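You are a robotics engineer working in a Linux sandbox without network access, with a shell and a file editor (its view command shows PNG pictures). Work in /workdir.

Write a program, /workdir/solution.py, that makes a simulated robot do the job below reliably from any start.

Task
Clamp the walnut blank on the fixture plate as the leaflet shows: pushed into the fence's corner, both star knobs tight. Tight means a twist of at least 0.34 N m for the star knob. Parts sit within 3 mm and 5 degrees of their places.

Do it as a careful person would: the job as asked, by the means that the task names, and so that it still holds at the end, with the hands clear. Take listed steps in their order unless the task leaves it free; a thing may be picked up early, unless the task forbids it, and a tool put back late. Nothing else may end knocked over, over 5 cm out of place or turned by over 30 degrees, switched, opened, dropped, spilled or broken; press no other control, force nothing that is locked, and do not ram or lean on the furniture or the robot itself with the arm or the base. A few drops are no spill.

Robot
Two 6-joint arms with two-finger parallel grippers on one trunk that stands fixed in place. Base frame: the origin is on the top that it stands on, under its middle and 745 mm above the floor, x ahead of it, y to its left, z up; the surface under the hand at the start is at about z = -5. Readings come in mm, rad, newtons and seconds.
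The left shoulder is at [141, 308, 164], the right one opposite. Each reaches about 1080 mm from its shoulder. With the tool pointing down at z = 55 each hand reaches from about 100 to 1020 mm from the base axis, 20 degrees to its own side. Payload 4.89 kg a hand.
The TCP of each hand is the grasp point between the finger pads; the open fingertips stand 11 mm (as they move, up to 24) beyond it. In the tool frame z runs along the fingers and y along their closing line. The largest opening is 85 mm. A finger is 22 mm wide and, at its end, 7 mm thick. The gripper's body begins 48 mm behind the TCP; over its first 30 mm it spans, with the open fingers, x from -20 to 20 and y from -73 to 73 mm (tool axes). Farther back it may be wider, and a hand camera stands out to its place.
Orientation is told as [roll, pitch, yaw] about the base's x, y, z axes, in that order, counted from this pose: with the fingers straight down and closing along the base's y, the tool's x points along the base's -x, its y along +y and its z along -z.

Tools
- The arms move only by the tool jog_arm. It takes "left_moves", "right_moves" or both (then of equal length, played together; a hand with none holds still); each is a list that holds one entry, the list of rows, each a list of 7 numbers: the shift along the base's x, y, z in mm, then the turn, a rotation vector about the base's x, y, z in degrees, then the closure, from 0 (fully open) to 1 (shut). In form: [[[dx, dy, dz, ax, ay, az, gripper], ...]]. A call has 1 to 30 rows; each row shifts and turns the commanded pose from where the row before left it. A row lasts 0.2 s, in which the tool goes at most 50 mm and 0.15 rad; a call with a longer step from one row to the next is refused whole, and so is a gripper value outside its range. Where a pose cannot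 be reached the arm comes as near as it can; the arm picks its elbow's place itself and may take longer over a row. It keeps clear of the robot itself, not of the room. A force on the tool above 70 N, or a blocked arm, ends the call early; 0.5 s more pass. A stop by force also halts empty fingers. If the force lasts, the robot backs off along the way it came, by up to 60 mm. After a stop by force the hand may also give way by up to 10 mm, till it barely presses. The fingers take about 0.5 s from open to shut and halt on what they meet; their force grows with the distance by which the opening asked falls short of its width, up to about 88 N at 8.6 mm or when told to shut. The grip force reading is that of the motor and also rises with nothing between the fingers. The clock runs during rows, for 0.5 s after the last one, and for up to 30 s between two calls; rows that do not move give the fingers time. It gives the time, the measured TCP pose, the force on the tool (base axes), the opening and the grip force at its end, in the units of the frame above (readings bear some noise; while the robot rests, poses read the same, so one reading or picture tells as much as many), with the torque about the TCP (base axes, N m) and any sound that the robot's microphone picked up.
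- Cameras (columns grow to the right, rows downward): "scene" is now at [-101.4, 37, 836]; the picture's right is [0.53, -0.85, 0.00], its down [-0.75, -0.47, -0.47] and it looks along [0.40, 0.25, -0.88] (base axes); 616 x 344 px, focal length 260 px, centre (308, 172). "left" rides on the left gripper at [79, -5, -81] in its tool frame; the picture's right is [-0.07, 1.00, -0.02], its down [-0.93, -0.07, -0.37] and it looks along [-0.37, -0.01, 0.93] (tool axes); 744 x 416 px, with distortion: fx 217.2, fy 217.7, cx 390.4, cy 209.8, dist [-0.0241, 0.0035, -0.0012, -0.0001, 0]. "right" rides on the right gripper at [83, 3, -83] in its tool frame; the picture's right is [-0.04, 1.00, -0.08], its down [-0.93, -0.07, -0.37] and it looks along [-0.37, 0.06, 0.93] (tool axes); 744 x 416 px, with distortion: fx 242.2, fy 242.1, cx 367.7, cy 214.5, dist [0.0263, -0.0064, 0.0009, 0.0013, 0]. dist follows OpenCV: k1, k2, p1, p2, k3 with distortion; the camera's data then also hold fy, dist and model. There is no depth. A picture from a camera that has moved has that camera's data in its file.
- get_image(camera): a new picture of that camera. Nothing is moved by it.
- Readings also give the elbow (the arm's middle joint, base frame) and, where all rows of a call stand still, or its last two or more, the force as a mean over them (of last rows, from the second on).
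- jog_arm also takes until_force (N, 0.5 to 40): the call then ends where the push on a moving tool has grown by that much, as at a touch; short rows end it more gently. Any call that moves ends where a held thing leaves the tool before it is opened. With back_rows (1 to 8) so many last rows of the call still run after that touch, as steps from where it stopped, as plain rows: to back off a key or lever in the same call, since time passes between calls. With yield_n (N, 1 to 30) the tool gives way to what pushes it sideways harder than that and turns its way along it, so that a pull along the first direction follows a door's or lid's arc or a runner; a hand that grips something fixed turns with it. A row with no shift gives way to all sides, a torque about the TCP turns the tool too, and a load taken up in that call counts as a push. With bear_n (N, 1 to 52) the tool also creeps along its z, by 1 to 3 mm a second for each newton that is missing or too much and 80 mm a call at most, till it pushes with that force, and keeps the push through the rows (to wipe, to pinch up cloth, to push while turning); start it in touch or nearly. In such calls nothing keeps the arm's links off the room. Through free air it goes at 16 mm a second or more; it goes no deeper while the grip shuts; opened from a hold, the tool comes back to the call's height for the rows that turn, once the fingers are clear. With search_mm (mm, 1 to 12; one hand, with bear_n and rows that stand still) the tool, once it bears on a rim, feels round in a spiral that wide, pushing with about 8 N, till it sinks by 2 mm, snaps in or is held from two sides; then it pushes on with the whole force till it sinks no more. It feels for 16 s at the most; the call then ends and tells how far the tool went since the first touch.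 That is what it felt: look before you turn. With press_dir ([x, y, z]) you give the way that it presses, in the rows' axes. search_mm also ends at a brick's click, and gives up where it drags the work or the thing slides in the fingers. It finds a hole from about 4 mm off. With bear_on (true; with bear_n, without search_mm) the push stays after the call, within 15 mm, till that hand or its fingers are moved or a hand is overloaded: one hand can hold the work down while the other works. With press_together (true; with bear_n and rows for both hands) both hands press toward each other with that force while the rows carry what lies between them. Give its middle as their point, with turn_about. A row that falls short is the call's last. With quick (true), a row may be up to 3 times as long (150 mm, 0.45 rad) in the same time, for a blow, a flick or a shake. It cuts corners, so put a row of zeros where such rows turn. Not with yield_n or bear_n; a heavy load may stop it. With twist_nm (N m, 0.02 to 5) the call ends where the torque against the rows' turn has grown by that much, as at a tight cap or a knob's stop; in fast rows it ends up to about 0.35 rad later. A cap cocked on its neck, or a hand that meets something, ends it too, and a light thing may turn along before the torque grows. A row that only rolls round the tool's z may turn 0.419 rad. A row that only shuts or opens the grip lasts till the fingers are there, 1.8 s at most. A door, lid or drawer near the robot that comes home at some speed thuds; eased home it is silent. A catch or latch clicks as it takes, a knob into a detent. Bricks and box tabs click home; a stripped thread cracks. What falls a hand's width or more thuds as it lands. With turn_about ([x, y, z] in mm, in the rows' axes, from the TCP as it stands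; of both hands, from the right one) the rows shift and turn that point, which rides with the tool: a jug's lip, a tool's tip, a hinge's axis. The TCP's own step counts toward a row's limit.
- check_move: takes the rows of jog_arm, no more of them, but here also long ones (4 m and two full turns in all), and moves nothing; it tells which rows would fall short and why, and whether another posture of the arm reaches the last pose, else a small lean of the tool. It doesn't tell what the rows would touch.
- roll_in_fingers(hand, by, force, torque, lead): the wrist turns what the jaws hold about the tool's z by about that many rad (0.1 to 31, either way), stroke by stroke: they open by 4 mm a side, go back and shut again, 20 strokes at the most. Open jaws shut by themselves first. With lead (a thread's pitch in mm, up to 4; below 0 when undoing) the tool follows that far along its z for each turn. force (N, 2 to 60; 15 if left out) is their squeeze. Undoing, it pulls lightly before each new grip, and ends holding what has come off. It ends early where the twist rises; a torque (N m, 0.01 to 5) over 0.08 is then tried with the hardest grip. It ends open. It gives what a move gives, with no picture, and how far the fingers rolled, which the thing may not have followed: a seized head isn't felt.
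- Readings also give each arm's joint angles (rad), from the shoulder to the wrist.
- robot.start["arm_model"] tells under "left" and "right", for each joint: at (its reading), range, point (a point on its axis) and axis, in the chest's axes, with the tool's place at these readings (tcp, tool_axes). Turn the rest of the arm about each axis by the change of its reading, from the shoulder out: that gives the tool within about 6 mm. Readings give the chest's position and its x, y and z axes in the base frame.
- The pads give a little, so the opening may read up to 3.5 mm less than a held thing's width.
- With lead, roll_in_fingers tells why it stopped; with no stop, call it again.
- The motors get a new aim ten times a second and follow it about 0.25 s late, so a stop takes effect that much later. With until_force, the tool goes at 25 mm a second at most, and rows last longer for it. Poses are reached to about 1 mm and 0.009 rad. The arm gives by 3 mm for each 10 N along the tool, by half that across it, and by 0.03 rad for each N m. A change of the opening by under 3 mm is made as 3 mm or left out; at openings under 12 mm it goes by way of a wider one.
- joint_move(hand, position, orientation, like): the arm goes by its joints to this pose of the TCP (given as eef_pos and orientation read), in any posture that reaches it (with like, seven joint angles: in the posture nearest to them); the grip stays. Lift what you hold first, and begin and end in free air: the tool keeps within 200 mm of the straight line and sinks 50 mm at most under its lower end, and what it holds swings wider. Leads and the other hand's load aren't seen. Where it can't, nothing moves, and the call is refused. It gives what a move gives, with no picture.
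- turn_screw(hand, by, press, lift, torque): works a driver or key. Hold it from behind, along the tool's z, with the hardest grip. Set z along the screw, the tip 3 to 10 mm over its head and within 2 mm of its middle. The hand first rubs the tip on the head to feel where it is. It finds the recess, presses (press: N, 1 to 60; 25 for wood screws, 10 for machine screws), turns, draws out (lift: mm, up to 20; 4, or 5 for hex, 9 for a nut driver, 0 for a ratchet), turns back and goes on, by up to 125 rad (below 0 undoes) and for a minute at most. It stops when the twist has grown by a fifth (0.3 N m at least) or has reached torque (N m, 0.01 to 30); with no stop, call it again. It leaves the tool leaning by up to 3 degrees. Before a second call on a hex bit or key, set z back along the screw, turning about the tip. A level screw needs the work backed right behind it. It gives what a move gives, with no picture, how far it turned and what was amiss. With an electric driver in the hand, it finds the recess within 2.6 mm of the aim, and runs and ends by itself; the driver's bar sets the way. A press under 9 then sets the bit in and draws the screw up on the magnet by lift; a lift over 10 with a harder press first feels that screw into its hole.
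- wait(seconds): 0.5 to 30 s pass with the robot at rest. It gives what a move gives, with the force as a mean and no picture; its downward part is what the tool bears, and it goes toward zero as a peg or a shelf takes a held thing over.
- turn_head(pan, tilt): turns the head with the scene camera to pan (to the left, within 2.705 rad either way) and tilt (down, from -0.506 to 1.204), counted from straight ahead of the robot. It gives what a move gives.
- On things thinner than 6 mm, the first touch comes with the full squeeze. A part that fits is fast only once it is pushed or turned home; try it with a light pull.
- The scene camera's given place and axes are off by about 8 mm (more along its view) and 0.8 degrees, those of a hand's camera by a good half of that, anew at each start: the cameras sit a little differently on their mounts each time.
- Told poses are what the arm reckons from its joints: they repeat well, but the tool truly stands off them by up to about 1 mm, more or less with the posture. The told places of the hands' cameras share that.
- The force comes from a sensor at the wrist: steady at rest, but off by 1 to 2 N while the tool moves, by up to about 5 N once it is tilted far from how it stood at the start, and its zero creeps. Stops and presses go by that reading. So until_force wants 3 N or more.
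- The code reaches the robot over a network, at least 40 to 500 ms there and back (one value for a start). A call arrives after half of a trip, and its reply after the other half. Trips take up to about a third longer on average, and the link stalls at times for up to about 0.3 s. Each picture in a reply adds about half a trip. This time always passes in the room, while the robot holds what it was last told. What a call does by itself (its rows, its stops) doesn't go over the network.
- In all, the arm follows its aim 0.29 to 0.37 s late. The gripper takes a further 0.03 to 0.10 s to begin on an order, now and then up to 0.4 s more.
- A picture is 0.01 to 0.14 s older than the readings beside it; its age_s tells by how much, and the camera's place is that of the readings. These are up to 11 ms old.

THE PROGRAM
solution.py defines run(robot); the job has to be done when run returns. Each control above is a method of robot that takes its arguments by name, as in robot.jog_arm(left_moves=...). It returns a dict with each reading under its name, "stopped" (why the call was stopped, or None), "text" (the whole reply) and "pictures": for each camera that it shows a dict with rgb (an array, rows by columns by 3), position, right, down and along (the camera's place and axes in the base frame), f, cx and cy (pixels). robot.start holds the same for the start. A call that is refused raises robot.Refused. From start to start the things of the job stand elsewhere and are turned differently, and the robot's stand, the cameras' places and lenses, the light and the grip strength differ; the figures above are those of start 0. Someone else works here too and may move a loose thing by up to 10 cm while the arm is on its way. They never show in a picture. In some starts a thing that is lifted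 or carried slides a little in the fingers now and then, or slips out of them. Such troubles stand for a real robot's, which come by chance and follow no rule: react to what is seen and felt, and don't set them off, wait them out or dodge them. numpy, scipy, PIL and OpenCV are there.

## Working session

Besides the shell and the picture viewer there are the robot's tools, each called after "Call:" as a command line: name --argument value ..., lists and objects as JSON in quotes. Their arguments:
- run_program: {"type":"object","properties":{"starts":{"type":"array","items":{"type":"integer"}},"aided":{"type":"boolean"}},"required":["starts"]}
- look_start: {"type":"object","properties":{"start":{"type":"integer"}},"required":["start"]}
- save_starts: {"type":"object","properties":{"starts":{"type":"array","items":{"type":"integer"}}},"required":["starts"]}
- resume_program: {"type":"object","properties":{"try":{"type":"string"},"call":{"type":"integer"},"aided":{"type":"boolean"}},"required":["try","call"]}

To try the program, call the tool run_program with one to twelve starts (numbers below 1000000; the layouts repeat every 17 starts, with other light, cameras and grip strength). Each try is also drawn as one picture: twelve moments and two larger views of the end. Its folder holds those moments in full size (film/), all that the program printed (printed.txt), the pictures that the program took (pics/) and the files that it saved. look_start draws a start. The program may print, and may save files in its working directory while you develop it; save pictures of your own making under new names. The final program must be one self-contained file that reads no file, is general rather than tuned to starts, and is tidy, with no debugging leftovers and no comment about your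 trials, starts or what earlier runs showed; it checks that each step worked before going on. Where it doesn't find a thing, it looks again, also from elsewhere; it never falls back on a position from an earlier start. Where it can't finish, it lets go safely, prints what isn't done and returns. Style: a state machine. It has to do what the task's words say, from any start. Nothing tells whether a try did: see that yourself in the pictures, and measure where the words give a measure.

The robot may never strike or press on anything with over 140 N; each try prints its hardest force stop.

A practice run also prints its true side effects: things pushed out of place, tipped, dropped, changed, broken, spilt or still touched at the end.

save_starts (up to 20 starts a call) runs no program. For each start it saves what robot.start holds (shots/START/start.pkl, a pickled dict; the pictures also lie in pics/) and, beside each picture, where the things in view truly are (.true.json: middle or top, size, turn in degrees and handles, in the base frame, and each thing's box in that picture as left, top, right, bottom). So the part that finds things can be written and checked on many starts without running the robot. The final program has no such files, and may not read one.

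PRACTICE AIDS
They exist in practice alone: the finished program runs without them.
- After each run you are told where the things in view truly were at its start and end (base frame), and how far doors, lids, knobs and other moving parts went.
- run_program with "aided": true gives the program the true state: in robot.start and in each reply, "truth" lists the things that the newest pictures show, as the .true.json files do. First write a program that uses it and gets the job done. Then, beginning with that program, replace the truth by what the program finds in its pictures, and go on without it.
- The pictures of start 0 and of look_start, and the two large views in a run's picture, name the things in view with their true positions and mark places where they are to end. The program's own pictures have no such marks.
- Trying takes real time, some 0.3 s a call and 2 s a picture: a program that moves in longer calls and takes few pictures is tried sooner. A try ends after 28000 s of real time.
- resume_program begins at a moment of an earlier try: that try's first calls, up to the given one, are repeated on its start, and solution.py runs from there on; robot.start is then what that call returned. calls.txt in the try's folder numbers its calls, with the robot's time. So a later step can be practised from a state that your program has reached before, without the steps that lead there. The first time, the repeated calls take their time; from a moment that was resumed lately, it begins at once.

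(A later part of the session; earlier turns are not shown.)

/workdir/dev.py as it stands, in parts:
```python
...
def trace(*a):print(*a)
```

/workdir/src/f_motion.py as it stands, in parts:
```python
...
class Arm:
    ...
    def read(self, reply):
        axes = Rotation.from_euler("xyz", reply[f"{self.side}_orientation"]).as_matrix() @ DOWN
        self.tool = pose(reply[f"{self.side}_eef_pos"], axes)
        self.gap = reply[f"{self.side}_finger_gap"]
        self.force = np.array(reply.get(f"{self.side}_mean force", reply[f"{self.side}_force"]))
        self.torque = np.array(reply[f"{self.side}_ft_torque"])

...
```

```bash
cd /workdir && sed -n 1,290p src/h_job.py
```

```text
# ---------------------------------------------------------------- the job

class State(Enum):
    FIND_PLATE = auto()
    CALIBRATE = auto()
    SURVEY = auto()
    CHOOSE = auto()
    LOOK_FOR = auto()
    PLAN = auto()
    DRAG = auto()
    APPROACH = auto()
    PICK = auto()
    SET_ASIDE = auto()
    CARRY = auto()
    INSERT = auto()
    PUSH_HOME = auto()
    START_THREAD = auto()
    RELEASE = auto()
    CHECK = auto()
    RECHECK = auto()
    RETAKE_BLANK = auto()
    RUN_DOWN = auto()
    TIGHTEN = auto()
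    INSPECT = auto()
    RECOVER = auto()
    PARK = auto()
    DONE = auto()


PATIENCE = 16  # Setbacks that are borne within one step.
SQUEEZE, TURNING_SQUEEZES = 7.0, (3.0, 5.0, 8.0)  # How far the opening asked lies under a held part's width.
SNUG_TWIST, TIGHT_TWIST = 0.2, 0.6  # N m; the latter leaves a margin over the 0.34 that is asked.


class Job:
    """The state machine. Each state has a method of its name that returns the next state or raises a Setback."""

    def __init__(self, robot):
        self.robot, self.bench = robot, Bench()
        self.arms = left, right = Arm(robot, "left", self.bench), Arm(robot, "right", self.bench)
        left.partner, right.partner = right, left
        self.scout = Scout(self.bench, self.arms)
        self.to_fit, self.to_run_down, self.to_tighten = list(STEPS), [], []
        self.grasp = None
        self.held = None  # The pose of the held part in the tool's frame.
        self.aside = False  # Whether the held part goes to the table instead of its seat.
        self.lost_at = None  # Where a part that has to be found again was last known.
        self.setbacks = self.misses = self.slips = 0

    @property
    def step(self):
        return self.to_fit[0]

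    @property
    def arm(self):
        return self.grasp.arm

    @property
    def goal(self):
        """The tool's pose that puts the held part at its target."""
        return self.grasp.target @ inverse(self.held)

    def usable_arms(self):
        """The arms whose camera is calibrated, the one that worked last first."""
        return sorted(self.scout.ready_arms, key=lambda arm: self.grasp is not None and arm is not self.arm)

    def run(self):
        state = State.FIND_PLATE
        while state is not State.DONE and self.setbacks < PATIENCE + 8:
            try:
                trace("--", state.name, self.step.name if self.to_fit else "")
                state = getattr(self, state.name.lower())()
            except (Setback, self.robot.Refused) as setback:
                trace("SETBACK", setback)
                print(f"{state.name}: {setback}")
                self.setbacks += 1
                state = State.RECOVER
        for step in self.to_fit:
            print(f"Not done: the {step.name} isn't fitted.")
        for step in self.to_run_down + self.to_tighten:
            print(f"Not done: the {step.name} isn't tight.")

    # ------------------------------------------------------------ getting to know the bench

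    def find_havens(self):
        for arm in self.arms:
            arm.find_havens()

    def find_plate(self):
        body = np.vstack([arm.balls() for arm in self.arms])
        self.bench.keep_within(body)
        self.find_havens()
        scene = View(self.robot.start["pictures"]["scene"], Mount(), body=body)
        found = self.scout.find_plate([] if self.setbacks else [arm.lens for arm in self.arms] + [scene])
        if not found:
            raise Setback("the fixture plate isn't found")
        plate, scale = found
        self.bench.set_plate(pose(plate[:3, 3], turn(Z * heading(plate))), scale)
        self.find_havens()
        return State.CALIBRATE

    def calibrate(self):
        pools = [(arm, self.scout.plate_viewpoints(arm)) for arm in self.arms]
        for arm, tools in sorted(pools, key=lambda pool: -len(pool[1])):
            if tools:
                self.scout.calibrate(arm, tools)
        self.bench.views = [view for view in self.bench.views if view.mount.calibrated]
        if not self.scout.ready_arms:
            raise Setback("no hand camera sees the plate well")
        return State.SURVEY

    def survey(self):
        self.scout.survey()
        self.find_havens()
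        self.progress()
        return State.CHOOSE

    def choose(self):
        if self.lost_at is not None:
            return State.LOOK_FOR
        if self.to_run_down:
            return State.RUN_DOWN
        if self.to_fit:
            return State.PLAN
        return State.TIGHTEN if self.to_tighten else State.INSPECT

    def look_for(self):
        part = self.scout.look_for(self.step.kind, self.bench.plate[:3, 3] if self.lost_at is None else self.lost_at)
        self.lost_at = None
        if not part:
            self.setbacks += 3
            raise Setback(f"the {self.step.name} isn't found")
        self.bench.loose.append(part)
        return State.CHOOSE

    # ------------------------------------------------------------ taking a part

    def plan(self):
        """Choose a part and a grasp. One that lies on the plate goes first; an awkward one is first set aside."""
        bench, step, arms = self.bench, self.step, self.usable_arms()
        parts = [part for part in bench.loose if part.kind == step.kind]
        parts = [part for part in parts if bench.height_at(part.middle) > bench.plate[2, 3] - 1] or parts
        if not parts:
            return State.LOOK_FOR
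        for aside, play in itertools.product((False, True), PLAYS):
            grasps = []
            for part in parts:
                targets = bench.spare_poses(part, [arm.shoulder for arm in self.arms]) if aside else step.targets(bench)
                grasps.append(Planner(bench, part, play).grasp(arms, targets, step.kind == "knob" and not aside))
            if any(grasps):
                self.grasp, self.aside = min(filter(None, grasps), key=attrgetter("cost")), aside
                trace("grasp", self.arm.side, round(self.grasp.cost, 1), round(math.acos(min(1, -self.grasp.hold[2, 2])) / DEG), self.grasp.part.middle, aside, play)
                return State.APPROACH
        dragging = Planner(bench, parts[0]).dragging(arms)
        if not dragging:
            self.lose(parts[0])
            raise Setback(f"there is no room to take the {step.name}")
        self.grasp = dragging
        return State.DRAG

    def drag(self):
        """Draw a part away from what hems it in, with the shut fingers on its top."""
        grasp, arm = self.grasp, self.arm
        _, low, tool = self.go_over(grasp.source @ grasp.hold)
        self.lose(grasp.part)
        arm.descend([low, shifted(tool, 4 * Z)])
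        arm.feel(-8 * Z, force=4, step=0.7)
        arm.feel((grasp.target - grasp.source)[:3, 3], force=15)
        raise Setback(f"the {self.step.name} had to be drawn clear")

    def go_over(self, tool, to_turn=False):
        """Travel to the deck above a pose of the grasp. Returns the poses that lead down from there."""
        grasp, arm = self.grasp, self.arm
        if self.held is None:
            arm.opening = grasp.opening
        shaft, _ = arm.shaft(tool)
        turning = Planner(self.bench, grasp.part).sweep(arm, tool, grasp.target[:3, 3]) if to_turn else []
        arm.travel(shaft + turning, later=arm.shaft(grasp.target @ grasp.hold)[0])
        return shaft

    def lose(self, part):
        self.bench.loose.remove(part)
        self.lost_at = part.middle

    def sight(self):
        """Fit the part that is to be taken to a new view. Tells whether it lies about where the grasp expects it."""
        grasp, part = self.grasp, self.grasp.part
        spread = [3, 3, 0, 0, 0, 0 if part.kind in ROUND and part.upright else 0.1]
        frame, support = fit_pose([self.arm.look()], part.shape, grasp.source, spread, solids=self.bench.solids([part]))
        trace("sight", part.kind, round(support, 2), way_between(grasp.source, frame) * (1, 1, 1, 57, 57, 57))
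        if support > 0.36:
            part.frame = grasp.source = frame
        return support > 0.36

    def approach(self):
        tool = self.go_over(self.grasp.source @ self.grasp.hold)[-1]
        if not self.sight():
            self.bench.bumps.append((self.arm.side, tool))
            self.lose(self.grasp.part)
            raise Setback(f"the {self.step.name} isn't where it was")
        return State.PICK

    def reach_down(self):
        """Bring the open fingers down around the part. A later grasp keeps off this pose, should this one fail."""
        tool = self.grasp.source @ self.grasp.hold
        self.bench.bumps.append((self.arm.side, tool))
        self.arm.follow(self.arm.shaft(tool)[0], step=4, swing=0.05, until_force=6)
        if self.arm.tool[2, 3] > tool[2, 3] + 2.2:
            raise Setback("the fingers met something on their way down")

    def pick(self):
        grasp, arm = self.grasp, self.arm
        self.lose(grasp.part)
        self.reach_down()
        if not self.sight():
            raise Setback(f"the {self.step.name} isn't between the fingers")
        tool = grasp.source @ grasp.hold
        if apart(tool, arm.tool)[0] > 1.2:
            arm.follow([tool], step=2, until_force=6)
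        arm.set_opening(grasp.width - SQUEEZE)
        trace("closed", round(arm.gap - grasp.width, 2), way_between(tool, arm.tool) * (1, 1, 1, 57, 57, 57), arm.force)
        if not -4 < arm.gap - grasp.width < 1.5:
            raise Setback(f"the fingers don't hold the {self.step.name}")
        unshifted = way_between(np.eye(4), inverse(arm.tool) @ tool) * (1, 0, 1, 0, 1, 0)
        self.held, self.misses = nudged(np.eye(4), unshifted) @ inverse(grasp.hold), 0
        self.bench.bumps.pop()
        arm.load = load_balls(grasp.part.shape, grasp.hold)
        arm.rise()
        return State.SET_ASIDE if self.aside else State.CARRY

    def check_grip(self):
        self.lost_at = carry(self.arm.tool @ self.held, self.grasp.part.shape.middle)
        if self.arm.gap < self.grasp.width - 4:
            self.held, self.arm.load = None, NO_LOAD
            raise Setback(f"the {self.step.name} slipped out")

    def let_go(self):
        self.arm.set_opening(self.grasp.opening)
        self.held, self.arm.load = None, NO_LOAD
        self.arm.rise()

    def set_aside(self):
        """Put the held part down on the table, to be found and taken anew."""
        self.go_over(self.goal)
        self.measure_held()
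        self.arm.descend(self.arm.shaft(self.goal)[0][:2])
        self.arm.feel(-22 * Z, force=4, step=1.5)
        self.check_grip()
        self.let_go()
        raise Setback(f"the {self.step.name} had to be set aside")

    # ------------------------------------------------------------ fitting a part

    def measure_held(self):
        """Find in a new view how the part sits in the fingers, where it may have slid. Returns the view."""
        view, bench, shape = self.arm.look(), self.bench, self.grasp.part.shape_on_plate
        self.check_grip()
        plain = view.without(PLATE_RINGS.scaled(bench.scale), bench.plate)
        pads = pose((0, 0, finger_tip(view.gap) - 6))
        corners = carry(inverse(pads) @ self.held, shape.corners)

        def attempt(spread, reaches, start=None):
            return fit([plain], shape, lambda trial, _: carry(view.tool @ nudged(pads, trial), corners),
                       spread, reaches, start=start)

        steady = attempt([0.5, 0.4, 0, 0, 0, 0.005], (3, 2))
        slid = max((attempt([1.5, 0.4, 4, 0, 0.15, 0.005], (8, 5, 3, 2, 2), np.array([0, 0, z, 0, lean, 0]))
                    for z in (0.0, 4.0) for lean in (0, -0.12, 0.12)), key=itemgetter(1))
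        trace("held", round(steady[1], 2), steady[0] * (1, 1, 1, 57, 57, 57))
        trace("slid", round(slid[1], 2), slid[0] * (1, 1, 1, 57, 57, 57))
        step, _ = slid if slid[1] > steady[1] + 0.13 else steady
        self.held = nudged(pads, step) @ inverse(pads) @ self.held
        return view

    def plate_shift(self, view):
        """The motion from where the plate is known to be to where this view shows it."""
        bench = self.bench
        plate, support = fit_pose([view], PLATE_MARKS.scaled(bench.scale), bench.plate, [1, 1, 0.5, 0, 0, 0.005],
                                  (4, 2), bench.solids())
        trace("plate", round(support, 2), way_between(bench.plate, plate) * (1, 1, 1, 57, 57, 57))
        return plate @ inverse(bench.plate) if support > 0.4 else np.eye(4)

    def carry(self):
        self.misses += 1
        self.go_over(self.goal, self.step.kind == "knob")
        self.measure_held()
        return State.INSERT

    def insert(self):
        """Lower the part to its target, feeling for the way in if it lands on a rim."""
```

```bash
cd /workdir && sed -n 291,540p src/h_job.py; cat tmp/hook.py; cat tmp/sum.py; cat tmp/show.py; cat tmp/ed.py
```

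```text
        arm, step = self.arm, self.step
        entry = step.entry * self.bench.scale
        arm.descend([arm.shaft(self.goal)[0][0], shifted(self.goal, Z * (entry + 7))])
        goal = self.plate_shift(self.measure_held()) @ self.goal
        arm.move([shifted(goal, Z * (entry + 4))], swing=0.05)
        short = self.bench.shortfall(carry_balls(goal, hand_balls(round(arm.gap))), self.grasp.target[:3, 3])
        bottom, deep_enough = goal[2, 3] + (short or -2.5), goal[2, 3] + short + (3 if step.kind == "knob" else 2)
        trace("above", way_between(goal, arm.tool) * (1, 1, 1, 57, 57, 57))
        arm.feel(Z * (bottom - arm.aim[2, 3]))
        trace("lower", way_between(goal, arm.tool) * (1, 1, 1, 57, 57, 57), arm.force)
        if arm.tool[2, 3] > deep_enough and step is not BLANK_STEP:
            arm.follow([arm.aim] * 3, search_mm=min(2 + self.misses, 5), bear_n=8)
            arm.feel(Z * min(bottom - arm.aim[2, 3], -1))
            trace("SEARCHED", way_between(goal, arm.tool) * (1, 1, 1, 57, 57, 57), arm.force)
        self.check_grip()
        if arm.tool[2, 3] > deep_enough:
            raise Setback(f"the {step.name} doesn't go home")
        return {"blank": State.PUSH_HOME, "knob": State.START_THREAD}.get(step.kind, State.RELEASE)

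    def slide_into_corner(self):
        """Slide the held blank against both legs of the fence. Tells whether it met them."""
        along_x, along_y, _ = self.bench.plate[:3, :3].T
        touches = [self.arm.feel(shift, step=0.7) for shift in (7 * along_x, 9 * along_y, 4 * along_x)]
        trace("slide", touches, self.arm.force)
        return all(touches[1:])

    def push_home(self):
        if not (self.slide_into_corner() or self.slide_into_corner()):
            raise Setback("the blank doesn't meet the fence")
        return State.RELEASE

    def start_thread(self):
        """Turn the knob on until a light pull shows that its thread has caught."""
        arm, axis = self.arm, self.grasp.target[:3, 3]
        sweep = max(len(Planner(self.bench, self.grasp.part).sweep(arm, arm.tool, axis)), 1) * STROKE_UNIT
        axis = (arm.tool @ self.held)[:3, 3]
        arm.follow([shifted(arm.aim, -1.5 * Z)])
        arm.screw(axis, -sweep, twist_nm=SNUG_TWIST)
        self.check_grip()
        start = arm.tool
        caught = arm.feel(5 * Z, force=4, step=0.7)
        trace("pull", caught, round(sweep / DEG), arm.tool[2, 3] - self.goal[2, 3], arm.force)
        if not caught:
            if sweep > 3 * STROKE_UNIT:
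                raise Setback(f"the thread of the {self.step.name} doesn't catch")
            arm.follow([start], step=2)
        return State.RELEASE

    def release(self):
        self.grasp.part.frame = self.arm.tool @ self.held
        self.let_go()
        return State.CHECK

    def measure_seated(self, step, part, views):
        """Where these views show a part that should be at its seat: its pose, its distance from the seat, support."""
        bench = self.bench
        seat, shift = step.seat(bench), self.plate_shift(views[0]) if len(views) == 1 else np.eye(4)
        starts = [seat]
        if step.kind == "knob":
            starts = [pose((*seat[:2, 3], part.frame[2, 3]), turn(Z * yaw * DEG)) for yaw in range(0, 72, 12)]
        spread = [2, 2, 0, 0, 0, 0 if step.kind in ROUND else 0.08]
        frame, support = max((fit_pose(views, part.shape_on_plate, shift @ start, spread, solids=bench.solids([part]))
                              for start in starts), key=itemgetter(1))
        frame = inverse(shift) @ frame
        trace("check", round(support, 2), (frame - seat)[:2, 3] @ bench.plate[:2, :2], step.name)
        return frame, length((frame - seat)[:2, 3]), support

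    def accept(self, views, least):
        """Count the step as done, if these views show its part at its seat."""
        step, part = self.step, self.grasp.part
        frame, distance, support = self.measure_seated(step, part, views)
        if support < least or distance > 2.5:
            return False
        part.frame = frame if step.kind == "knob" else step.seat(self.bench)
        self.bench.fitted[self.to_fit.pop(0)] = part
        if step.kind == "knob":
            self.to_run_down.append(step)
        self.progress()
        return True

    def progress(self):
        self.setbacks, self.lost_at, self.bench.bumps = 0, None, []

    def check(self):
        """See that the part sits in its place, and that the blank has stayed in its corner."""
        views, blank = [self.arm.look()], self.bench.fitted.get(BLANK_STEP)
        if not self.accept(views, 0.38):
            return State.RECHECK
        if blank and not self.to_tighten:
            frame, distance, support = self.measure_seated(BLANK_STEP, blank, views)
            if support > 0.45 and distance > 2:
                blank.frame = frame
                return State.RETAKE_BLANK
        return State.CHOOSE

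    def recheck(self):
        views = self.scout.close_views(self.lost_at)
        if not (views and self.accept(views, 0.5)):
            raise Setback(f"the {self.step.name} isn't seen in its place")
        return State.CHOOSE

    def retake_blank(self):
        blank = self.bench.fitted[BLANK_STEP]
        grasp = Planner(self.bench, blank, PLAYS[-1]).grasp(self.usable_arms(), equal_poses(blank))
        if not grasp:
            raise Setback("there is no room to push the blank back into its corner")
        self.grasp = grasp
        self.go_over(grasp.source @ grasp.hold)
        self.reach_down()
        self.arm.set_opening(grasp.width - TURNING_SQUEEZES[0])
        self.slide_into_corner()
        blank.frame = BLANK_STEP.seat(self.bench)
        self.let_go()
        return State.CHOOSE

    # ------------------------------------------------------------ the knobs

    def take_knob(self, step, firmly):
        """Bring the open fingers around a knob on its stud. Returns how far the hand can turn it in one stroke."""
        knob = self.bench.fitted[step]
        planner = Planner(self.bench, knob)
        for _ in range(3):
            grasp = planner.turning(self.usable_arms(), firmly)
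            if not grasp:
                raise Setback(f"there is no room to turn the {step.name}")
            self.grasp = grasp
            tool = self.go_over(grasp.source @ grasp.hold, True)[-1]
            frame, _, support = self.measure_seated(step, knob, [self.arm.look()])
            angle = wrap(heading(frame) - heading(knob.frame), 72 * DEG) if support > 0.4 else 0.0
            knob.frame, grasp.source = knob.frame @ spin(angle), grasp.source @ spin(angle)
            trace("turning", self.arm.side, round(angle / DEG), round(math.acos(min(1, -grasp.hold[2, 2])) / DEG))
            if abs(angle) < 6 * DEG:
                break
        self.reach_down()
        self.bench.bumps.pop()
        return len(planner.sweep(self.arm, tool, knob.frame[:3, 3])) * STROKE_UNIT

    def turn_knob(self, knob, angle, **options):
        """Turn the gripped knob. Tells why the turn ended early, if it did."""
        before, axis = self.arm.tool, knob.frame[:3, 3]
        reason = self.arm.screw(axis, angle, **options)
        turned = wrap(heading(self.arm.tool @ inverse(before)) - angle / 2) + angle / 2
        knob.frame = along_thread(knob.frame, axis, turned)
        return reason

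    def run_down(self):
        """Turn a knob, stroke by stroke, until it sits snug on its washer."""
        step = self.to_run_down[0]
        sweep, knob = self.take_knob(step, False), self.bench.fitted[step]
        grasp, arm = self.grasp, self.arm
        while knob.frame[2, 3] > step.seat(self.bench)[2, 3] - 3.5:
            idle, start = arm.force, knob.frame
            arm.set_opening(grasp.width - 4)
            reason = self.turn_knob(knob, -sweep, twist_nm=SNUG_TWIST)
            trace("stroke", reason and reason[-25:], round(arm.gap - grasp.width, 2), arm.force - idle, arm.torque, round(knob.frame[2, 3] - step.seat(self.bench)[2, 3], 1))
            knob.frame = shifted(knob.frame, np.clip(0.15 * (arm.force - idle), -0.7, 0.7) * (1, 1, 0))
            if reason and "torque" in reason:
                self.let_go()
                self.to_tighten.insert(0, self.to_run_down.pop(0))
                return State.CHOOSE
            if reason:
                raise Setback(f"the {step.name} stopped turning: {reason}")
            arm.set_opening(grasp.opening)
            grasp.source = shifted(grasp.source, (knob.frame - start)[:3, 3])
            arm.move([grasp.source @ spin(angle) @ grasp.hold for angle in np.linspace(-sweep, 0, 36)])
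        knob.frame = shifted(knob.frame, 6 * Z)
        raise Setback(f"the {step.name} doesn't come down on its washer")

    def tighten(self):
        """Turn a snug knob on in small steps until the wrist feels the twist. Pads that slip are squeezed harder."""
        step = self.to_tighten[0]
        sweep, knob = self.take_knob(step, True), self.bench.fitted[step]
        arm, twists = self.arm, []

        def twist():
            return arm.torque[2] + np.cross(arm.tool[:3, 3] - knob.frame[:3, 3], arm.force)[2] / 1000

        idle = twist()
        arm.set_opening(self.grasp.width - TURNING_SQUEEZES[min(self.slips, len(TURNING_SQUEEZES) - 1)])
        while len(twists) < 5 or np.median(twists[-5:]) < TIGHT_TWIST:
            if len(twists) >= 10 and np.median(twists[-5:]) < np.median(twists[-10:-5]) + 0.03:
                trace("TWISTS", round(arm.gap - self.grasp.width, 2), round(idle, 2), *np.round(twists, 2))
                if np.median(twists) < SNUG_TWIST / 2:
                    self.to_run_down.append(self.to_tighten.pop(0))
                    raise Setback(f"the {step.name} still turns freely")
                self.slips += 1
                raise Setback(f"the pads slip on the {step.name}")
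            if len(twists) * 3 * DEG >= sweep or self.turn_knob(knob, -3 * DEG):
                raise Setback(f"the {step.name} needs a new grip")
            twists.append(twist() - idle)
        trace("TWISTS", round(arm.gap - self.grasp.width, 2), round(idle, 2), *np.round(twists, 2))
        print(f"The {step.name} is tight at {np.median(twists[-5:]):.2f} N m.")
        self.to_tighten.pop(0)
        self.progress()
        self.let_go()
        return State.CHOOSE

    # ------------------------------------------------------------ ending, and getting over a setback

    def inspect(self):
        """Look over the finished work and tell of any part that is seen off its seat."""
        views = self.scout.close_views(self.bench.plate[:3, 3] + 20 * Z, 2, (160, 240))
        for step, part in self.bench.fitted.items() if views else ():
            _, distance, support = self.measure_seated(step, part, views)
            if support > 0.4 and distance > 3:
                print(f"Not done: the {step.name} sits {distance:.0f} mm off its place.")
        return State.PARK

    def recover(self):
        """Bring the hand back up to the deck, and decide how to go on."""
        patient = self.setbacks < PATIENCE
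        if self.held is not None:
            self.check_grip()
            self.arm.rise()
            if self.aside or self.misses >= 3 or not patient:
                self.grasp.target, self.aside = self.grasp.source, True
            return State.SET_ASIDE if self.aside else State.CARRY
        if self.grasp:
            self.let_go()
        if not patient:
            return State.PARK
        if not self.scout.ready_arms:
            return State.FIND_PLATE
        if self.misses and self.lost_at is not None:
            self.misses, part = 0, self.grasp.part
            part.frame = self.grasp.target
            if not self.aside and length((part.middle - self.lost_at)[:2]) < 15:
                return State.RECHECK
        return State.CHOOSE

    def park(self):
        for arm in self.arms:
            arm.rise()
        if self.bench.plate is not None:
            work = np.array([[*self.bench.plate[:3, 3], 170]])
            for arm in self.arms:
                if room_between(arm.balls()[HAND], work) < 0:
                    arm.make_way(work, work)
        return State.DONE


def run(robot):
    Job(robot).run()


import pickle as _pk, time as _tm
np.set_printoptions(precision=2,suppress=True,linewidth=160)
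class _Tap:
    def __init__(s,robot): s._r=robot;s.start=robot.start;s.log=[('start',{},s._lean(robot.start))]
    def _lean(s,o):
        o=dict(o);o['pictures']={k:{a:b for a,b in p.items() if a!='rgb'} for k,p in o.get('pictures',{}).items()};return o
    def __getattr__(s,name):
        f=getattr(s._r,name)
        if name=='Refused':return f
        def call(**k):
            o=f(**k);s.log.append((name,k,s._lean(o)));return o
        return call
_run=run
def run(robot):
    tap=_Tap(robot);t0=_tm.process_time()
    import builtins
    out=open('trace.txt','w')
    globals()['trace']=lambda *a:builtins.print('[%d]'%(len(tap.log)-1),*a,file=out,flush=True)
    try:_run(tap)
    finally:
        trace('cpu',round(_tm.process_time()-t0));_pk.dump(tap.log,open('tap.pkl','wb'))
import sys,re,glob,pickle
for r in sorted(sum((glob.glob('runs/%s*'%a) for a in sys.argv[1:]),[]),key=lambda r:(r[:8],int(r.split('start')[1]))):
    print('==',r);L=open(r+'/trace.txt').read().split('\n');cur='';held=0
    for l in L:
        w=l.split()
        if len(w)<2:continue
        if w[1]=='--':cur=' '.join(w[3:]);continue
        show=w[1] in('SETBACK','SEARCHED','look_from','look_for','NOTE','examine')
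        if w[1]=='TWISTS':print('  ',w[0],'TW n=%d'%(len(w)-4),*w[-5:])
        if w[1]=='calibrated':show=int(w[4])<6
        if w[1]=='survey':show=len(w)<32 or min(map(float,w[5::2]))<.6
        if w[1]=='held':held=float(w[2]);show=held<.5
        if w[1]=='slid':show=float(w[2])>held+.1
        if w[1] in('sight','check','plate'):show=float(w[2+(w[1]=='sight')])<.55 or max(abs(float(x)) for x in re.findall(r'-?\d+\.\d*',l.split('[')[2]))>2.2
        if w[1]=='pull':show=w[2]=='False'
        if w[1]=='grasp':show=w[-2]=='True' or w[-1]!='5.0'
        if w[1]=='slide':show='False' in l
        if show:print('  ',re.sub(r' +',' ',l)[:170],'<',cur)
    print('  ',open(r+'/printed.txt').read().count('is tight'),'tight;',open(r+'/printed.txt').read().count('Not done'),'not done;',L[-2])
    try:
        for i,(n,k,o) in enumerate(pickle.load(open(r+'/tap.pkl','rb'))):
            if n not in('jog_arm','wait'):continue
            t=[l for l in o['text'].split('\n') if not l.startswith(('clock','left_','right_','chest','head pan','left joints','right joints')) and 'by the amount asked' not in l and 'by as much as was asked' not in l and 'commanded pose now lies' not in l and l.strip()]
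            if t and 'search_mm' not in k:print('   TEXT',i,' / '.join(t)[:200])
    except FileNotFoundError:pass
import sys,pickle,numpy as np,glob
np.set_printoptions(precision=1,suppress=True,linewidth=160)
run=glob.glob('runs/'+sys.argv[1])[0];log=pickle.load(open(run+'/tap.pkl','rb'))
for i in range(int(sys.argv[2]),int(sys.argv[3])+1):
    n,k,o=log[i]
    if n!='jog_arm':print(i,n);continue
    h='left' if 'left_moves' in k else 'right';R=np.array(k[h+'_moves'][0])
    print(i,h[0],len(R),R[:,:6].sum(0),{a:b for a,b in k.items() if 'moves' not in a} or '','op %.1f'%(85.2*(1-R[-1,6])),o[h+'_finger_gap'],o[h+'_gripper_force'],o[h+'_eef_pos'],np.array(o[h+'_orientation'])*57.3,o[h+'_force'],o[h+'_ft_torque'][2],(o['stopped'] or '')[:40])
def sub(p,*pairs):
    p='/workdir/src/'+p+'.py';s=open(p).read()
    for a,b in pairs:
        assert s.count(a)==1,(p,a,s.count(a))
        s=s.replace(a,b)
    open(p,'w').write(s)
def cut(p,a,b,new):
    p='/workdir/src/'+p+'.py';s=open(p).read();i=s.index(a);j=s.index(b,i+1) if b else len(s)
    open(p,'w').write(s[:i]+new+s[j:])
```

```bash
cd /workdir && cat > tmp/sum.py <<'EOF'
import sys,re,glob,pickle
for r in sorted(sum((glob.glob('runs/%s*'%a) for a in sys.argv[1:]),[]),key=lambda r:(r[:8],int(r.split('start')[1]))):
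    print('==',r);L=open(r+'/trace.txt').read().split('\n');cur='';held=0;seen={};state=''
    def once(l):
        k=re.sub(r'[-\d.\[\] ]+','',l)[:70];seen[k]=seen.get(k,0)+1;return seen[k]<=3
    for l in L:
        w=l.split()
        if len(w)<2:continue
        if w[1]=='--':cur=' '.join(w[3:]);state=w[2];continue
        show=w[1] in('SETBACK','SEARCHED','look_from','NOTE','examine')
        if w[1]=='TWISTS':print('  ',w[0],'TW n=%d'%(len(w)-4),*w[-5:])
        if w[1]=='calibrated':show=int(w[4])<6
        if w[1]=='survey':show=len(w)<32 or min(map(float,w[5::2]))<.6
        if w[1]=='held':held=float(w[2]);show=held<.4
        if w[1]=='slid':show=float(w[2])>held+.13
        if w[1] in('sight','check','plate') and state!='INSPECT':show=float(w[2+(w[1]=='sight')])<.47 or max(abs(float(x)) for x in re.findall(r'-?\d+\.\d*',l.split('[')[2]))>2.4
        if w[1]=='pull':show=w[2]=='False'
        if w[1]=='grasp':show=w[-2]=='True' or w[-1]!='5.0'
        if w[1]=='slide':show='False' in l
        if show and once(l+cur):print('  ',re.sub(r' +',' ',l)[:150],'<',cur)
    print('  ',open(r+'/printed.txt').read().count('is tight'),'tight;',open(r+'/printed.txt').read().count('Not done'),'not done;',L[-2])
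    try:
        for i,(n,k,o) in enumerate(pickle.load(open(r+'/tap.pkl','rb'))):
            if n not in('jog_arm','wait'):continue
            t=[l for l in o['text'].split('\n') if not l.startswith(('clock','left_','right_','chest','head pan','left joints','right joints')) and 'by the amount asked' not in l and 'by as much as was asked' not in l and 'commanded pose now lies' not in l and l.strip()]
            if t and 'search_mm' not in k and once(' '.join(t)):print('   TEXT',i,' / '.join(t)[:160])
    except FileNotFoundError:pass
EOF
python3 tmp/sum.py 021_start6 021_start10; cat tmp/refusals.py; cat tmp/sim.py
```

```text
== runs/021_start6
   [204] NOTE travel left 18.0 True 2 < right heel post
   [205] NOTE travel left 33.0 True 2 < right heel post
   [206] NOTE travel left 50.0 True 2 < right heel post
   [206] SETBACK the left arm has no free way < right heel post
   [214] SETBACK the fingers met something on their way down < right heel post
   [216] SETBACK the right arm was held up: it fell short of its aim < right heel post
   [218] SETBACK the right arm was held up: it fell short of its aim < right heel post
   [220] SETBACK the right arm was held up: it fell short of its aim < right heel post
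   0 tight; 7 not done; [258] cpu 32
   TEXT 214 right hand out of reach, approached as far as the arm can: row 16 (row 16: the arm would meet the robot's body; short by 4.0 mm and 0.0 rad)
   TEXT 216 right hand out of reach, approached as far as the arm can: row 2 (row 2: the arm would meet the robot's body; short by 6.0 mm and 0.0 rad)
   TEXT 218 right hand out of reach, approached as far as the arm can: row 1 (row 1: the arm would meet the robot's body; short by 7.0 mm and 0.0 rad)
== runs/021_start10
   [58] NOTE travel left 18.0 False 2 < left locating pin
   [58] NOTE travel left 33.0 False 2 < left locating pin
   [58] NOTE travel left 50.0 False 2 < left locating pin
   [58] look_from the left arm has no free way < left locating pin
   [145] sight fence 0.02 [-0.42 -2.52 0. 0. 0. -2.08] < fence
   [145] SETBACK the fence isn't between the fingers < fence
   [167] examine fence [431.9 363.92 2.85] 3 [431.69 364.08 2.85] 0.91 0 < fence
   [197] sight blank 0.4 [ 0.42 -0.38 0. 0. 0. 0.2 ] < blank
   [341] SETBACK the fingers don't hold the right washer < right washer
   [361] examine washer [466.91 9.22 7.5 ] 3 [467.26 9.22 7.28] 0.81 5 < right washer
   [469] SETBACK the fingers met something on their way down < right star knob
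   [494] examine knob [ 77.73 -305.08 8.96] 3 [ 77.49 -306.11 9.29] 0.84 1 < right star knob
   [502] SETBACK the fingers met something on their way down < right star knob
   [504] SETBACK the right arm was held up: it fell short of its aim < right star knob
   [506] SETBACK the right arm was held up: it fell short of its aim < right star knob
   [508] SETBACK the right arm was held up: it fell short of its aim < right star knob
   0 tight; 2 not done; [546] cpu 61
   TEXT 469 left hand out of reach, approached as far as the arm can: row 21 (row 21: the arm would meet the robot's body; short by 4.0 mm and 0.0 rad)
   TEXT 502 right hand out of reach, approached as far as the arm can: row 22 (row 22: the arm would meet the robot's body; short by 4.0 mm and 0.0 rad)
   TEXT 504 right hand out of reach, approached as far as the arm can: row 1 (row 1: the arm would meet the robot's body; short by 5.0 mm and 0.0 rad)
   TEXT 506 right hand out of reach, approached as far as the arm can: row 1 (row 1: the arm would meet the robot's body; short by 6.0 mm and 0.0 rad)
from dev import *
names=['base']*3+['shoulder']*3+['lift']*4+['upper']*9+['elbow']*4+['fore']*9+['w1']*4+['w2']*3+['body']*6
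def nm(i):
    if i<len(names):return names[i]
    j=i-len(names);return 'cam' if j>=52 else ['pad','back','knuck'][int(j%26>=15)+int(j%26>=21)]
def near(A,B,ia,ib):
    D=cdist(A[ia,:3],B[ib,:3])-A[ia,3:]-B[ib,3];out={}
    for a,b in zip(*np.unravel_index(np.argsort(D,axis=None),D.shape)):
        out.setdefault(nm(np.arange(len(A))[ia][a])+'-'+nm(np.arange(len(B))[ib][b]),round(D[a,b]))
        if len(out)>3:break
    return out
for run in sorted(sum((glob.glob('runs/%s*'%a) for a in sys.argv[1:]),[])):
    log=pickle.load(open(run+'/tap.pkl','rb'));last=None
    for i,(n,k,o) in enumerate(log):
        m=re.search(r'(\w+) hand out of reach.*?row (\d+): (.*?);',o.get('text',''))
        if m and n=='jog_arm' and int(m[2])>1:
            h=m[1];g='left' if h=='right' else 'right';t=tool_of(last,h)
            for r in k[h+'_moves'][0][:int(m[2])]:t=nudged(t,np.r_[r[:3],np.multiply(r[3:6],DEG)])
            A=Posture(SH[h],t).balls(hand_balls(round(o[h+'_finger_gap'])));B=Posture(SH[g],tool_of(o,g)).balls(hand_balls(round(o[g+'_finger_gap'])))
            print(run[5:],i,h,m[3][-12:],t[:3,3].round(),'end',tool_of(o,h)[:3,3].round(),'self',near(A,A,HAND,NEAR),'other',near(A,B,MOVING,slice(None)),'mast',round(room_between(A,MAST)))
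        if 'left_eef_pos' in o:last=o
"""kinematic dry run of the job: no vision, no contact"""
import sys;A=sys.argv[1:];sys.argv=sys.argv[:1]
import dev;from dev import *
exec(open('/workdir/tmp/plan.py').read().split("if __name__")[0])
class Refused(Exception):pass
class Bot(Fake):
    Refused=Refused
    def __init__(s,n):
        super().__init__(n);s.o=dict(s.start);s.T={h:tool_of(s.o,h) for h in SH};s.rows=0
    def check_move(s,**k):return {'text':'every row is in reach'}
    def wait(s,**k):return s.o
    def jog_arm(s,**k):
        h='left' if 'left_moves' in k else 'right'
        for r in k[h+'_moves'][0]:s.T[h]=nudged(s.T[h],np.r_[r[:3],np.multiply(r[3:6],DEG)]);s.rows+=1
        s.o.update({h+'_eef_pos':s.T[h][:3,3],h+'_orientation':Rotation.from_matrix(s.T[h][:3,:3]@DOWN).as_euler('xyz'),h+'_finger_gap':85.2*(1-r[6]),'stopped':None});return s.o
def dry(s,seed):
    b,_=world(s);r=Bot(s);j=Job(r);j.bench.__dict__.update(b.__dict__);b=j.bench;out=[];rng=np.random.default_rng(seed)
    dev.trace=lambda *a:out.append('!'+a[1][0]) if a[0]=='NOTE travel' else None
    for a in j.arms:a.mount.calibrated=True;a.chance=rng;a.look=lambda:b.views[0]
    j.find_havens()
    if seed:
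        for p in b.loose:
            for _ in range(20):
                q=Part(p.kind,p.shape,nudged(p.frame,np.r_[rng.normal(size=2)*25,0,0,0,rng.uniform(-3,3)]))
                if p.kind!='washer' and b.solids([p]).room(np.pad(carry(q.frame,q.shape.corners),((0,0),(0,1)))).min()>22 and b.solids([p]).room(q.core).min()>22 and min(length((q.middle-x)[:2]) for x in SH.values())>108 and length(q.middle[:2])>90:p.frame=q.frame;break
    for a in j.arms:
        T=j.scout.plate_viewpoints(a);list(j.scout.look_from(a,T[:5]+list(a.viewpoints(j.scout.table_points(),(200,300),12))[:3]))
    t0=time.time();b.bumps=[]
    while j.to_fit:
        st=j.step
        for _ in range(4):
            try:
                nx=j.plan()
                if nx is State.LOOK_FOR:out.append(str(j.lost_at.round()));break
                if nx is not State.APPROACH or j.aside:out.append('!!ASIDE/DRAG '+st.kind+str(j.grasp.part.middle));b.loose.remove(j.grasp.part);break
                g=j.grasp;a=g.arm;j.held=None;a.load=NO_LOAD
                j.go_over(g.source@g.hold);a.move(a.shaft(g.source@g.hold)[0]);a.set_opening(g.width);j.held=inverse(g.hold);a.load=load_balls(g.part.shape,g.hold);a.rise()
                a.move(j.go_over(j.goal,st.kind=='knob'));j.let_go();b.loose.remove(g.part)
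                out.append('%s%.0f/%d'%(a.side[0].upper(),g.cost,round(math.acos(min(1,-g.hold[2,2]))/DEG)));break
            except Setback as e:out.append('!!'+st.kind)
        b.fitted[j.to_fit.pop(0)]=Part(st.kind,b.shapes[st.kind],st.seat(b));b.bumps=[]
    for st in STEPS[-2:]:
        for f in(0,1):
            P=Planner(b,b.fitted[st]);g=P.turning(j.usable_arms(),f)
            if not g:out.append('!!noturn');continue
            j.grasp=g
            try:j.go_over(g.source@g.hold,True)
            except Setback as e:out.append('!!turn')
            out.append('%s*%d'%(g.arm.side[0],len(P.sweep(g.arm,g.source@g.hold,g.source[:3,3]))))
    j.park()
    return '%d.%d %.0fs %s'%(s,seed,time.time()-t0,' '.join(out))
if __name__=='__main__':
    from multiprocessing import Pool
    for l in Pool(os.cpu_count()).starmap(dry,[(s,int(A[0])) for s in (map(int,A[1:]) if A[1:] else range(17))],1):print(l)
```

```bash
cd /workdir && ./py tmp/refusals.py 021 | cut -c1-260 | head -20; python3 tmp/show.py '021_start6' 206 218; python3 - <<'EOF'
import pickle
log=pickle.load(open('/workdir/runs/021_start6/tap.pkl','rb'))
for i in (204,205,206,207,208,209,210,211):
    n,k,o=log[i]
    if n=='check_move': print(i,o['text'][:400])
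EOF
```

```text
021_start1 212 right robot's body [157. 351.  57.] end [159. 350.  61.] self {'w2-upper': 286, 'w1-upper': 298, 'body-upper': 377, 'knuck-upper': 467} other {'pad-base': 36, 'back-base': 40, 'knuck-base': 41, 'body-base': 48} mast 67
021_start1 240 left robot's body [159. 350.  56.] end [162. 348.  60.] self {'pad-base': 35, 'back-base': 40, 'knuck-base': 48, 'knuck-lift': 48} other {'elbow-w2': 334, 'elbow-body': 336, 'upper-body': 337, 'lift-pad': 339} mast 191
021_start10 469 left robot's body [  78. -300.   43.] end [  78. -298.   48.] self {'w2-upper': 283, 'w1-upper': 292, 'body-upper': 339, 'w2-lift': 403} other {'pad-base': 40, 'knuck-base': 41, 'back-base': 43, 'body-base': 45} mast 71
021_start10 502 right robot's body [  79. -298.   43.] end [  81. -296.   46.] self {'pad-base': 40, 'back-base': 44, 'knuck-base': 48, 'body-lift': 49} other {'body-lift': 342, 'w2-lift': 345, 'body-upper': 370, 'w2-upper': 374} mast 164
021_start3 131 right robot's body [162. 359.  63.] end [164. 359.  68.] self {'w2-upper': 286, 'w1-upper': 298, 'body-upper': 378, 'knuck-upper': 468} other {'pad-base': 32, 'back-base': 35, 'knuck-base': 37, 'body-base': 49} mast 66
021_start6 214 right robot's body [182. 420.  66.] end [183. 421.  69.] self {'w2-upper': 283, 'w1-upper': 298, 'body-upper': 400, 'knuck-upper': 407} other {'pad-base': 35, 'back-base': 39, 'knuck-base': 43, 'body-base': 53} mast 43
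021_start6 216 right robot's body [183. 421.  85.] end [183. 421.  76.] self {'w2-upper': 283, 'w1-upper': 298, 'body-upper': 398, 'knuck-upper': 398} other {'pad-base': 30, 'back-base': 35, 'knuck-base': 45, 'pad-shoulder': 57} mast 43
206 check_move
207 l 2 [0. 0. 0. 0. 0. 0.]  op 30.1 30.0 0.2 [315.3, 442.7, 118.4] [0.  8.2 1.9] [-1.3, 0.7, -0.2] -0.01 
208 check_move
209 l 26 [-460.9 -228.1  181.7   -5.7   -2.5 -136.9]  op 30.1 30.0 0.0 [-145.5, 215.0, 299.7] [   0.     0.  -134.9] [-0.9, -0.5, 0.7] -0.02 
210 check_move
211 r 20 [ 143.9  550.8 -181.1   18.9   26.4   88.2]  op 30.1 30.0 0.0 [204.0, 420.6, 117.4] [  -0.1  -24.9 -178.7] [1.0, 0.1, -0.7] -0.04 
212 wait
213 get_image
214 r 23 [-26.7  -0.6 -78.7  -0.1   0.1   0. ] {'until_force': 6} op 30.1 30.0 0.1 [182.7, 421.1, 68.9] [   0.2  -25.2 -178.9] [1.8, 0.1, -0.5] -0.05 
215 r 2 [0. 0. 0. 0. 0. 0.]  op 30.1 30.0 0.0 [182.8, 421.1, 69.0] [   0.2  -25.2 -178.8] [1.5, 0.3, -0.3] -0.03 
216 r 6 [14.4  0.4 49.7  0.   0.   0. ]  op 30.1 30.0 0.0 [183.1, 421.2, 76.1] [   0.1  -25.2 -178.8] [0.8, 0.7, -1.0] -0.02 
217 r 2 [0. 0. 0. 0. 0. 0.]  op 30.1 30.0 0.1 [183.1, 421.1, 75.9] [   0.2  -25.2 -178.8] [0.8, 0.7, -1.1] -0.03 
218 r 5 [11.3  0.3 42.5  0.   0.   0. ]  op 30.1 30.0 0.0 [182.8, 421.0, 76.8] [   0.2  -25.2 -178.8] [1.2, 0.7, -1.2] -0.02 
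204 left hand would fall short: row 26, 27 (row 26: the arm would meet the robot's body; short by 15.0 mm and 0.0 rad; no clear posture reaches the last pose from here; it does with the tool turned by [0.436, 0.017, -0.297] rad about the base axes)
205 left hand would fall short: row 26, 27 (row 26: the arm would meet the robot's body; short by 15.0 mm and 0.0 rad; no clear posture reaches the last pose from here; it does with the tool turned by [0.436, 0.017, -0.297] rad about the base axes)
206 left hand would fall short: row 27, 28 (row 27: the arm would meet the robot's body; short by 15.0 mm and 0.0 rad; no clear posture reaches the last pose from here; it does with the tool turned by [0.436, 0.017, -0.297] rad about the base axes)
208 every row is in reach
210 every row is in reach
```

```bash
cd /workdir && cat tmp/probe2.py; cat dev.py; ls runs; ls runs/021_start6 runs/021_start6/film
```

```text
import re,pickle
def run(robot):
    b=Bench();L,R=Arm(robot,'left',b),Arm(robot,'right',b);L.partner=R;R.partner=L
    b.deck=150;b.tall=Solids([(np.eye(4),box((620,1000),(-2000,2000),(0,2000))),(np.eye(4),box((-2000,2000),(850,2000),(0,2000)))]);out=[];rng=np.random.default_rng(1)
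    def rooms(a,t):
        po=Posture(a.shoulder,t)
        if not po.in_reach or t[2,3]<10 or t[2,2]>-.45:return None
        B=po.balls(hand_balls(round(a.gap)))
        return np.array([room_between(B[HAND],B[NEAR]),room_between(B[MOVING],a.partner.balls()),room_between(B,MAST)+10])
    def probes(a,want):
        want=list(want)
        for _ in range(3000):
            if not any(want):break
            g=rng.uniform((-250,-500,0),(500,500,600));w=np.r_[g-a.aim[:3,3],rng.normal(size=3)*(.45,.45,1.2)]
            s0=None
            for s in np.arange(0,1.5,.02):
                r=rooms(a,nudged(a.aim,w*s))
                if r is None:break
                if r.min()>65:s0=s
                if r.min()<0:break
            if r is None or r.min()>0 or not s0 or not want[r.argmin()]:continue
            want[r.argmin()]-=1
            P=[a.aim]+[nudged(a.aim,w*u) for u in np.linspace(s0,s,30)]
            rows=[[*w[:3].tolist(),*(w[3:]/DEG).tolist(),1-a.opening/WIDEST_GAP] for w in map(way_between,P,P[1:])]
            t=robot.check_move(**{a.side+'_moves':[rows]})['text']
            out.append(dict(side=a.side,P=P[1:],text=t,gap=a.gap,other=a.partner.tool,ogap=a.partner.gap))
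    L.set_opening(30);R.set_opening(60)
    def at(a,be,d,h):
        try:a.travel(a.tool_at([be*DEG,d,h,be*DEG,0,0]))
        except Setback as e:trace(e)
    at(R,30,400,300);at(L,-20,380,300);probes(L,(25,15,15));probes(R,(25,15,15))
    at(R,-20,300,300);at(L,-55,400,220);probes(L,(10,25,25))
    at(L,20,300,300);at(R,55,400,220);probes(R,(10,25,25))
    pickle.dump(out,open('probe.pkl','wb'))
"""dev helper: loads the source pieces into one namespace"""
import glob,pickle,sys,time
for _f in sorted(glob.glob('/workdir/src/*.py')):
    exec(compile(open(_f).read(),_f,'exec'))
np.set_printoptions(precision=2,suppress=True,linewidth=160)
def tool_of(r,h):
    return pose(r[h+'_eef_pos'],Rotation.from_euler('xyz',r[h+'_orientation']).as_matrix()@np.diag([-1.,1,-1]))
def load_log(path,mounts=None):
    mounts=mounts or {h:Mount() for h in('left','right','scene')}
    out=[]
    for l in pickle.load(open(path,'rb')):
        h=l['hand'];v=View(l['o']['pictures'][h],mounts[h],*((tool_of(l['r'],h),l['r'][h+'_finger_gap']) if h!='scene' else ()))
        v.tag=l['tag'];v.hand=h;v.truth=l['o'].get('truth');v.r=l['r'];out.append(v)
    return out
def overlay(view,items,size=400,pad=15,gamma=.7,box_=None):
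    cs=[Contour(view,s,c,2) for s,c in items]
    P=np.vstack([view.project(c) for s,c in items])
    lo=P.min(0)-pad;hi=P.max(0)+pad;c=(lo+hi)/2;w=min(max(hi-lo),760)
    if box_: c=np.array(box_[:2]);w=box_[2]
    k=size/w;M=np.array([[k,0,size/2-k*c[0]],[0,k,size/2-k*c[1]]])
    im=cv2.warpAffine(view.raw[:,:,::-1].copy(),M,(size,size),flags=cv2.INTER_CUBIC)
    im=(255*(im/255.)**gamma).astype(np.uint8)
    for C in cs:
        for p,h in zip(C.pixels,C.hits):
            q=M@[*p,1];cv2.circle(im,(int(round(q[0])),int(round(q[1]))),1,(0,255,0) if h else (255,0,255),-1)
    return im[::-1,::-1].copy() if view.tool is not None else im
def sheet(ims,cols,path='/workdir/tmp/a.png'):
    ims=list(ims)
    while len(ims)%cols: ims.append(ims[0]*0)
    cv2.imwrite(path,np.vstack([np.hstack(ims[i:i+cols]) for i in range(0,len(ims),cols)]))
def topdown(view,z,xr,yr,res):
    xs=np.arange(xr[1],xr[0],-res);ys=np.arange(yr[1],yr[0],-res)
    G=np.stack([*np.meshgrid(xs,ys,indexing='ij'),np.full((len(xs),len(ys)),z)],-1)
    return cv2.remap(view.raw[:,:,::-1].copy(),view.project(G).astype(np.float32),None,cv2.INTER_CUBIC)
def load_survey(path):
    d=pickle.load(open(path,'rb'));M={h:Mount() for h in('left','right','scene')};V=[];T={}
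    for l in d['log']:
        v=View(l['pic'],M[l['hand']],l['tool'],l['gap'],l['body']);v.tag=l['tag'];v.hand=l['hand'];V.append(v)
        for t in (l['truth'] or []) if not isinstance(l['truth'],dict) else l['truth']['things']: T[(t['name'],*t['centre'][:2])]=t
    d.update(V=V,M=M,T=list(T.values()));del d['log'];return d
def extra(o):
    known=('clock','left_','right_','chest','head pan','left joints','right joints')
    return [l for l in o['text'].split('\n') if not l.startswith(known)]
SH={'left':np.array([60,420,164.]),'right':np.array([60,-420,164.])}
def survey(s):
    r=pickle.load(open('/workdir/tmp/cals.pkl','rb'))[s];d=load_survey(r['f']);d['plate'],d['scale']=r['plate'],r['scale']
    for h in('left','right'):d['M'][h].error=nudged(np.eye(4),r[h]);d['M'][h].calibrated=True
    d['table']=d['plate'][2,3]-20*d['scale'];return d
import re,os
def views_of(run):
    log=pickle.load(open(run+'/tap.pkl','rb'));M={h:Mount() for h in('left','right','scene')};tr=open(run+'/trace.txt').read();first=None
    for m in re.finditer(r'calibrated (\w+) \d+ \d+ \[(.*?)\] \[(.*?)\] ([\d.]+)',tr):
        M[m[1]].error=nudged(np.eye(4),np.array(m[2].split(),float)/(1,1,1,57,57,57));M[m[1]].calibrated=True;first=first or m
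    files=sorted(f for f in glob.glob(run+'/pics/*.png') if int(os.path.basename(f).split('_')[0])>0);files.sort(key=lambda f:int(os.path.basename(f).split('_')[0]))
    files=files[len(files)-sum(n=='get_image' for n,_,_ in log):];V={};last=None
    for i,(n,k,o) in enumerate(log):
        if 'left_eef_pos' in o:last=o
        if n=='get_image':
            h=k['camera'];f=files.pop(0);V[i]=View(dict(o['pictures'][h],rgb=cv2.imread(f)[:,:,::-1]),M[h],tool_of(last,h),last[h+'_finger_gap']);V[i].file=f;V[i].hand=h
    v=next(iter(V.values()));sc=float(first[4]);P=next(filter(None,map(find_plate,V.values())))[0]
    P=fit_pose(list(V.values())[:7],PLATE_MARKS.scaled(sc),pose(np.array(first[3].split(),float),turn(Z*heading(P))),[0,0,0,0,0,.05])[0]
    return V,P,sc,log
def calls(run,pat):
    return [int(m[1]) for m in re.finditer(r'\[(\d+)\] '+pat,open(run+'/trace.txt').read())]
def trace(*a):print(*a)
002_start1
003_start0
005_start0
006_start0
007_start0
008_start0
009_start0
010_start0
011_start0
012_start0
012_start9
013_start1
013_start2
013_start3
013_start4
013_start5
013_start6
013_start7
013_start9
014_start10
014_start11
014_start12
014_start13
014_start14
014_start15
014_start16
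014_start8
015_start10
016_start0
016_start14
017_start0
018_start0
019_start1
019_start10
019_start13
019_start15
019_start2
019_start3
019_start6
019_start9
020_start0
021_start1
021_start10
021_start13
021_start15
021_start2
021_start3
021_start6
021_start9
runs/021_start6:
calls.txt
film
film.png
pics
printed.txt
solution.py
tap.pkl
trace.txt

runs/021_start6/film:
00_0s.png
01_28s.png
02_45s.png
03_76s.png
04_100s.png
05_120s.png
06_176s.png
07_208s.png
08_259s.png
09_321s.png
10_375s.png
11_457s.png
```

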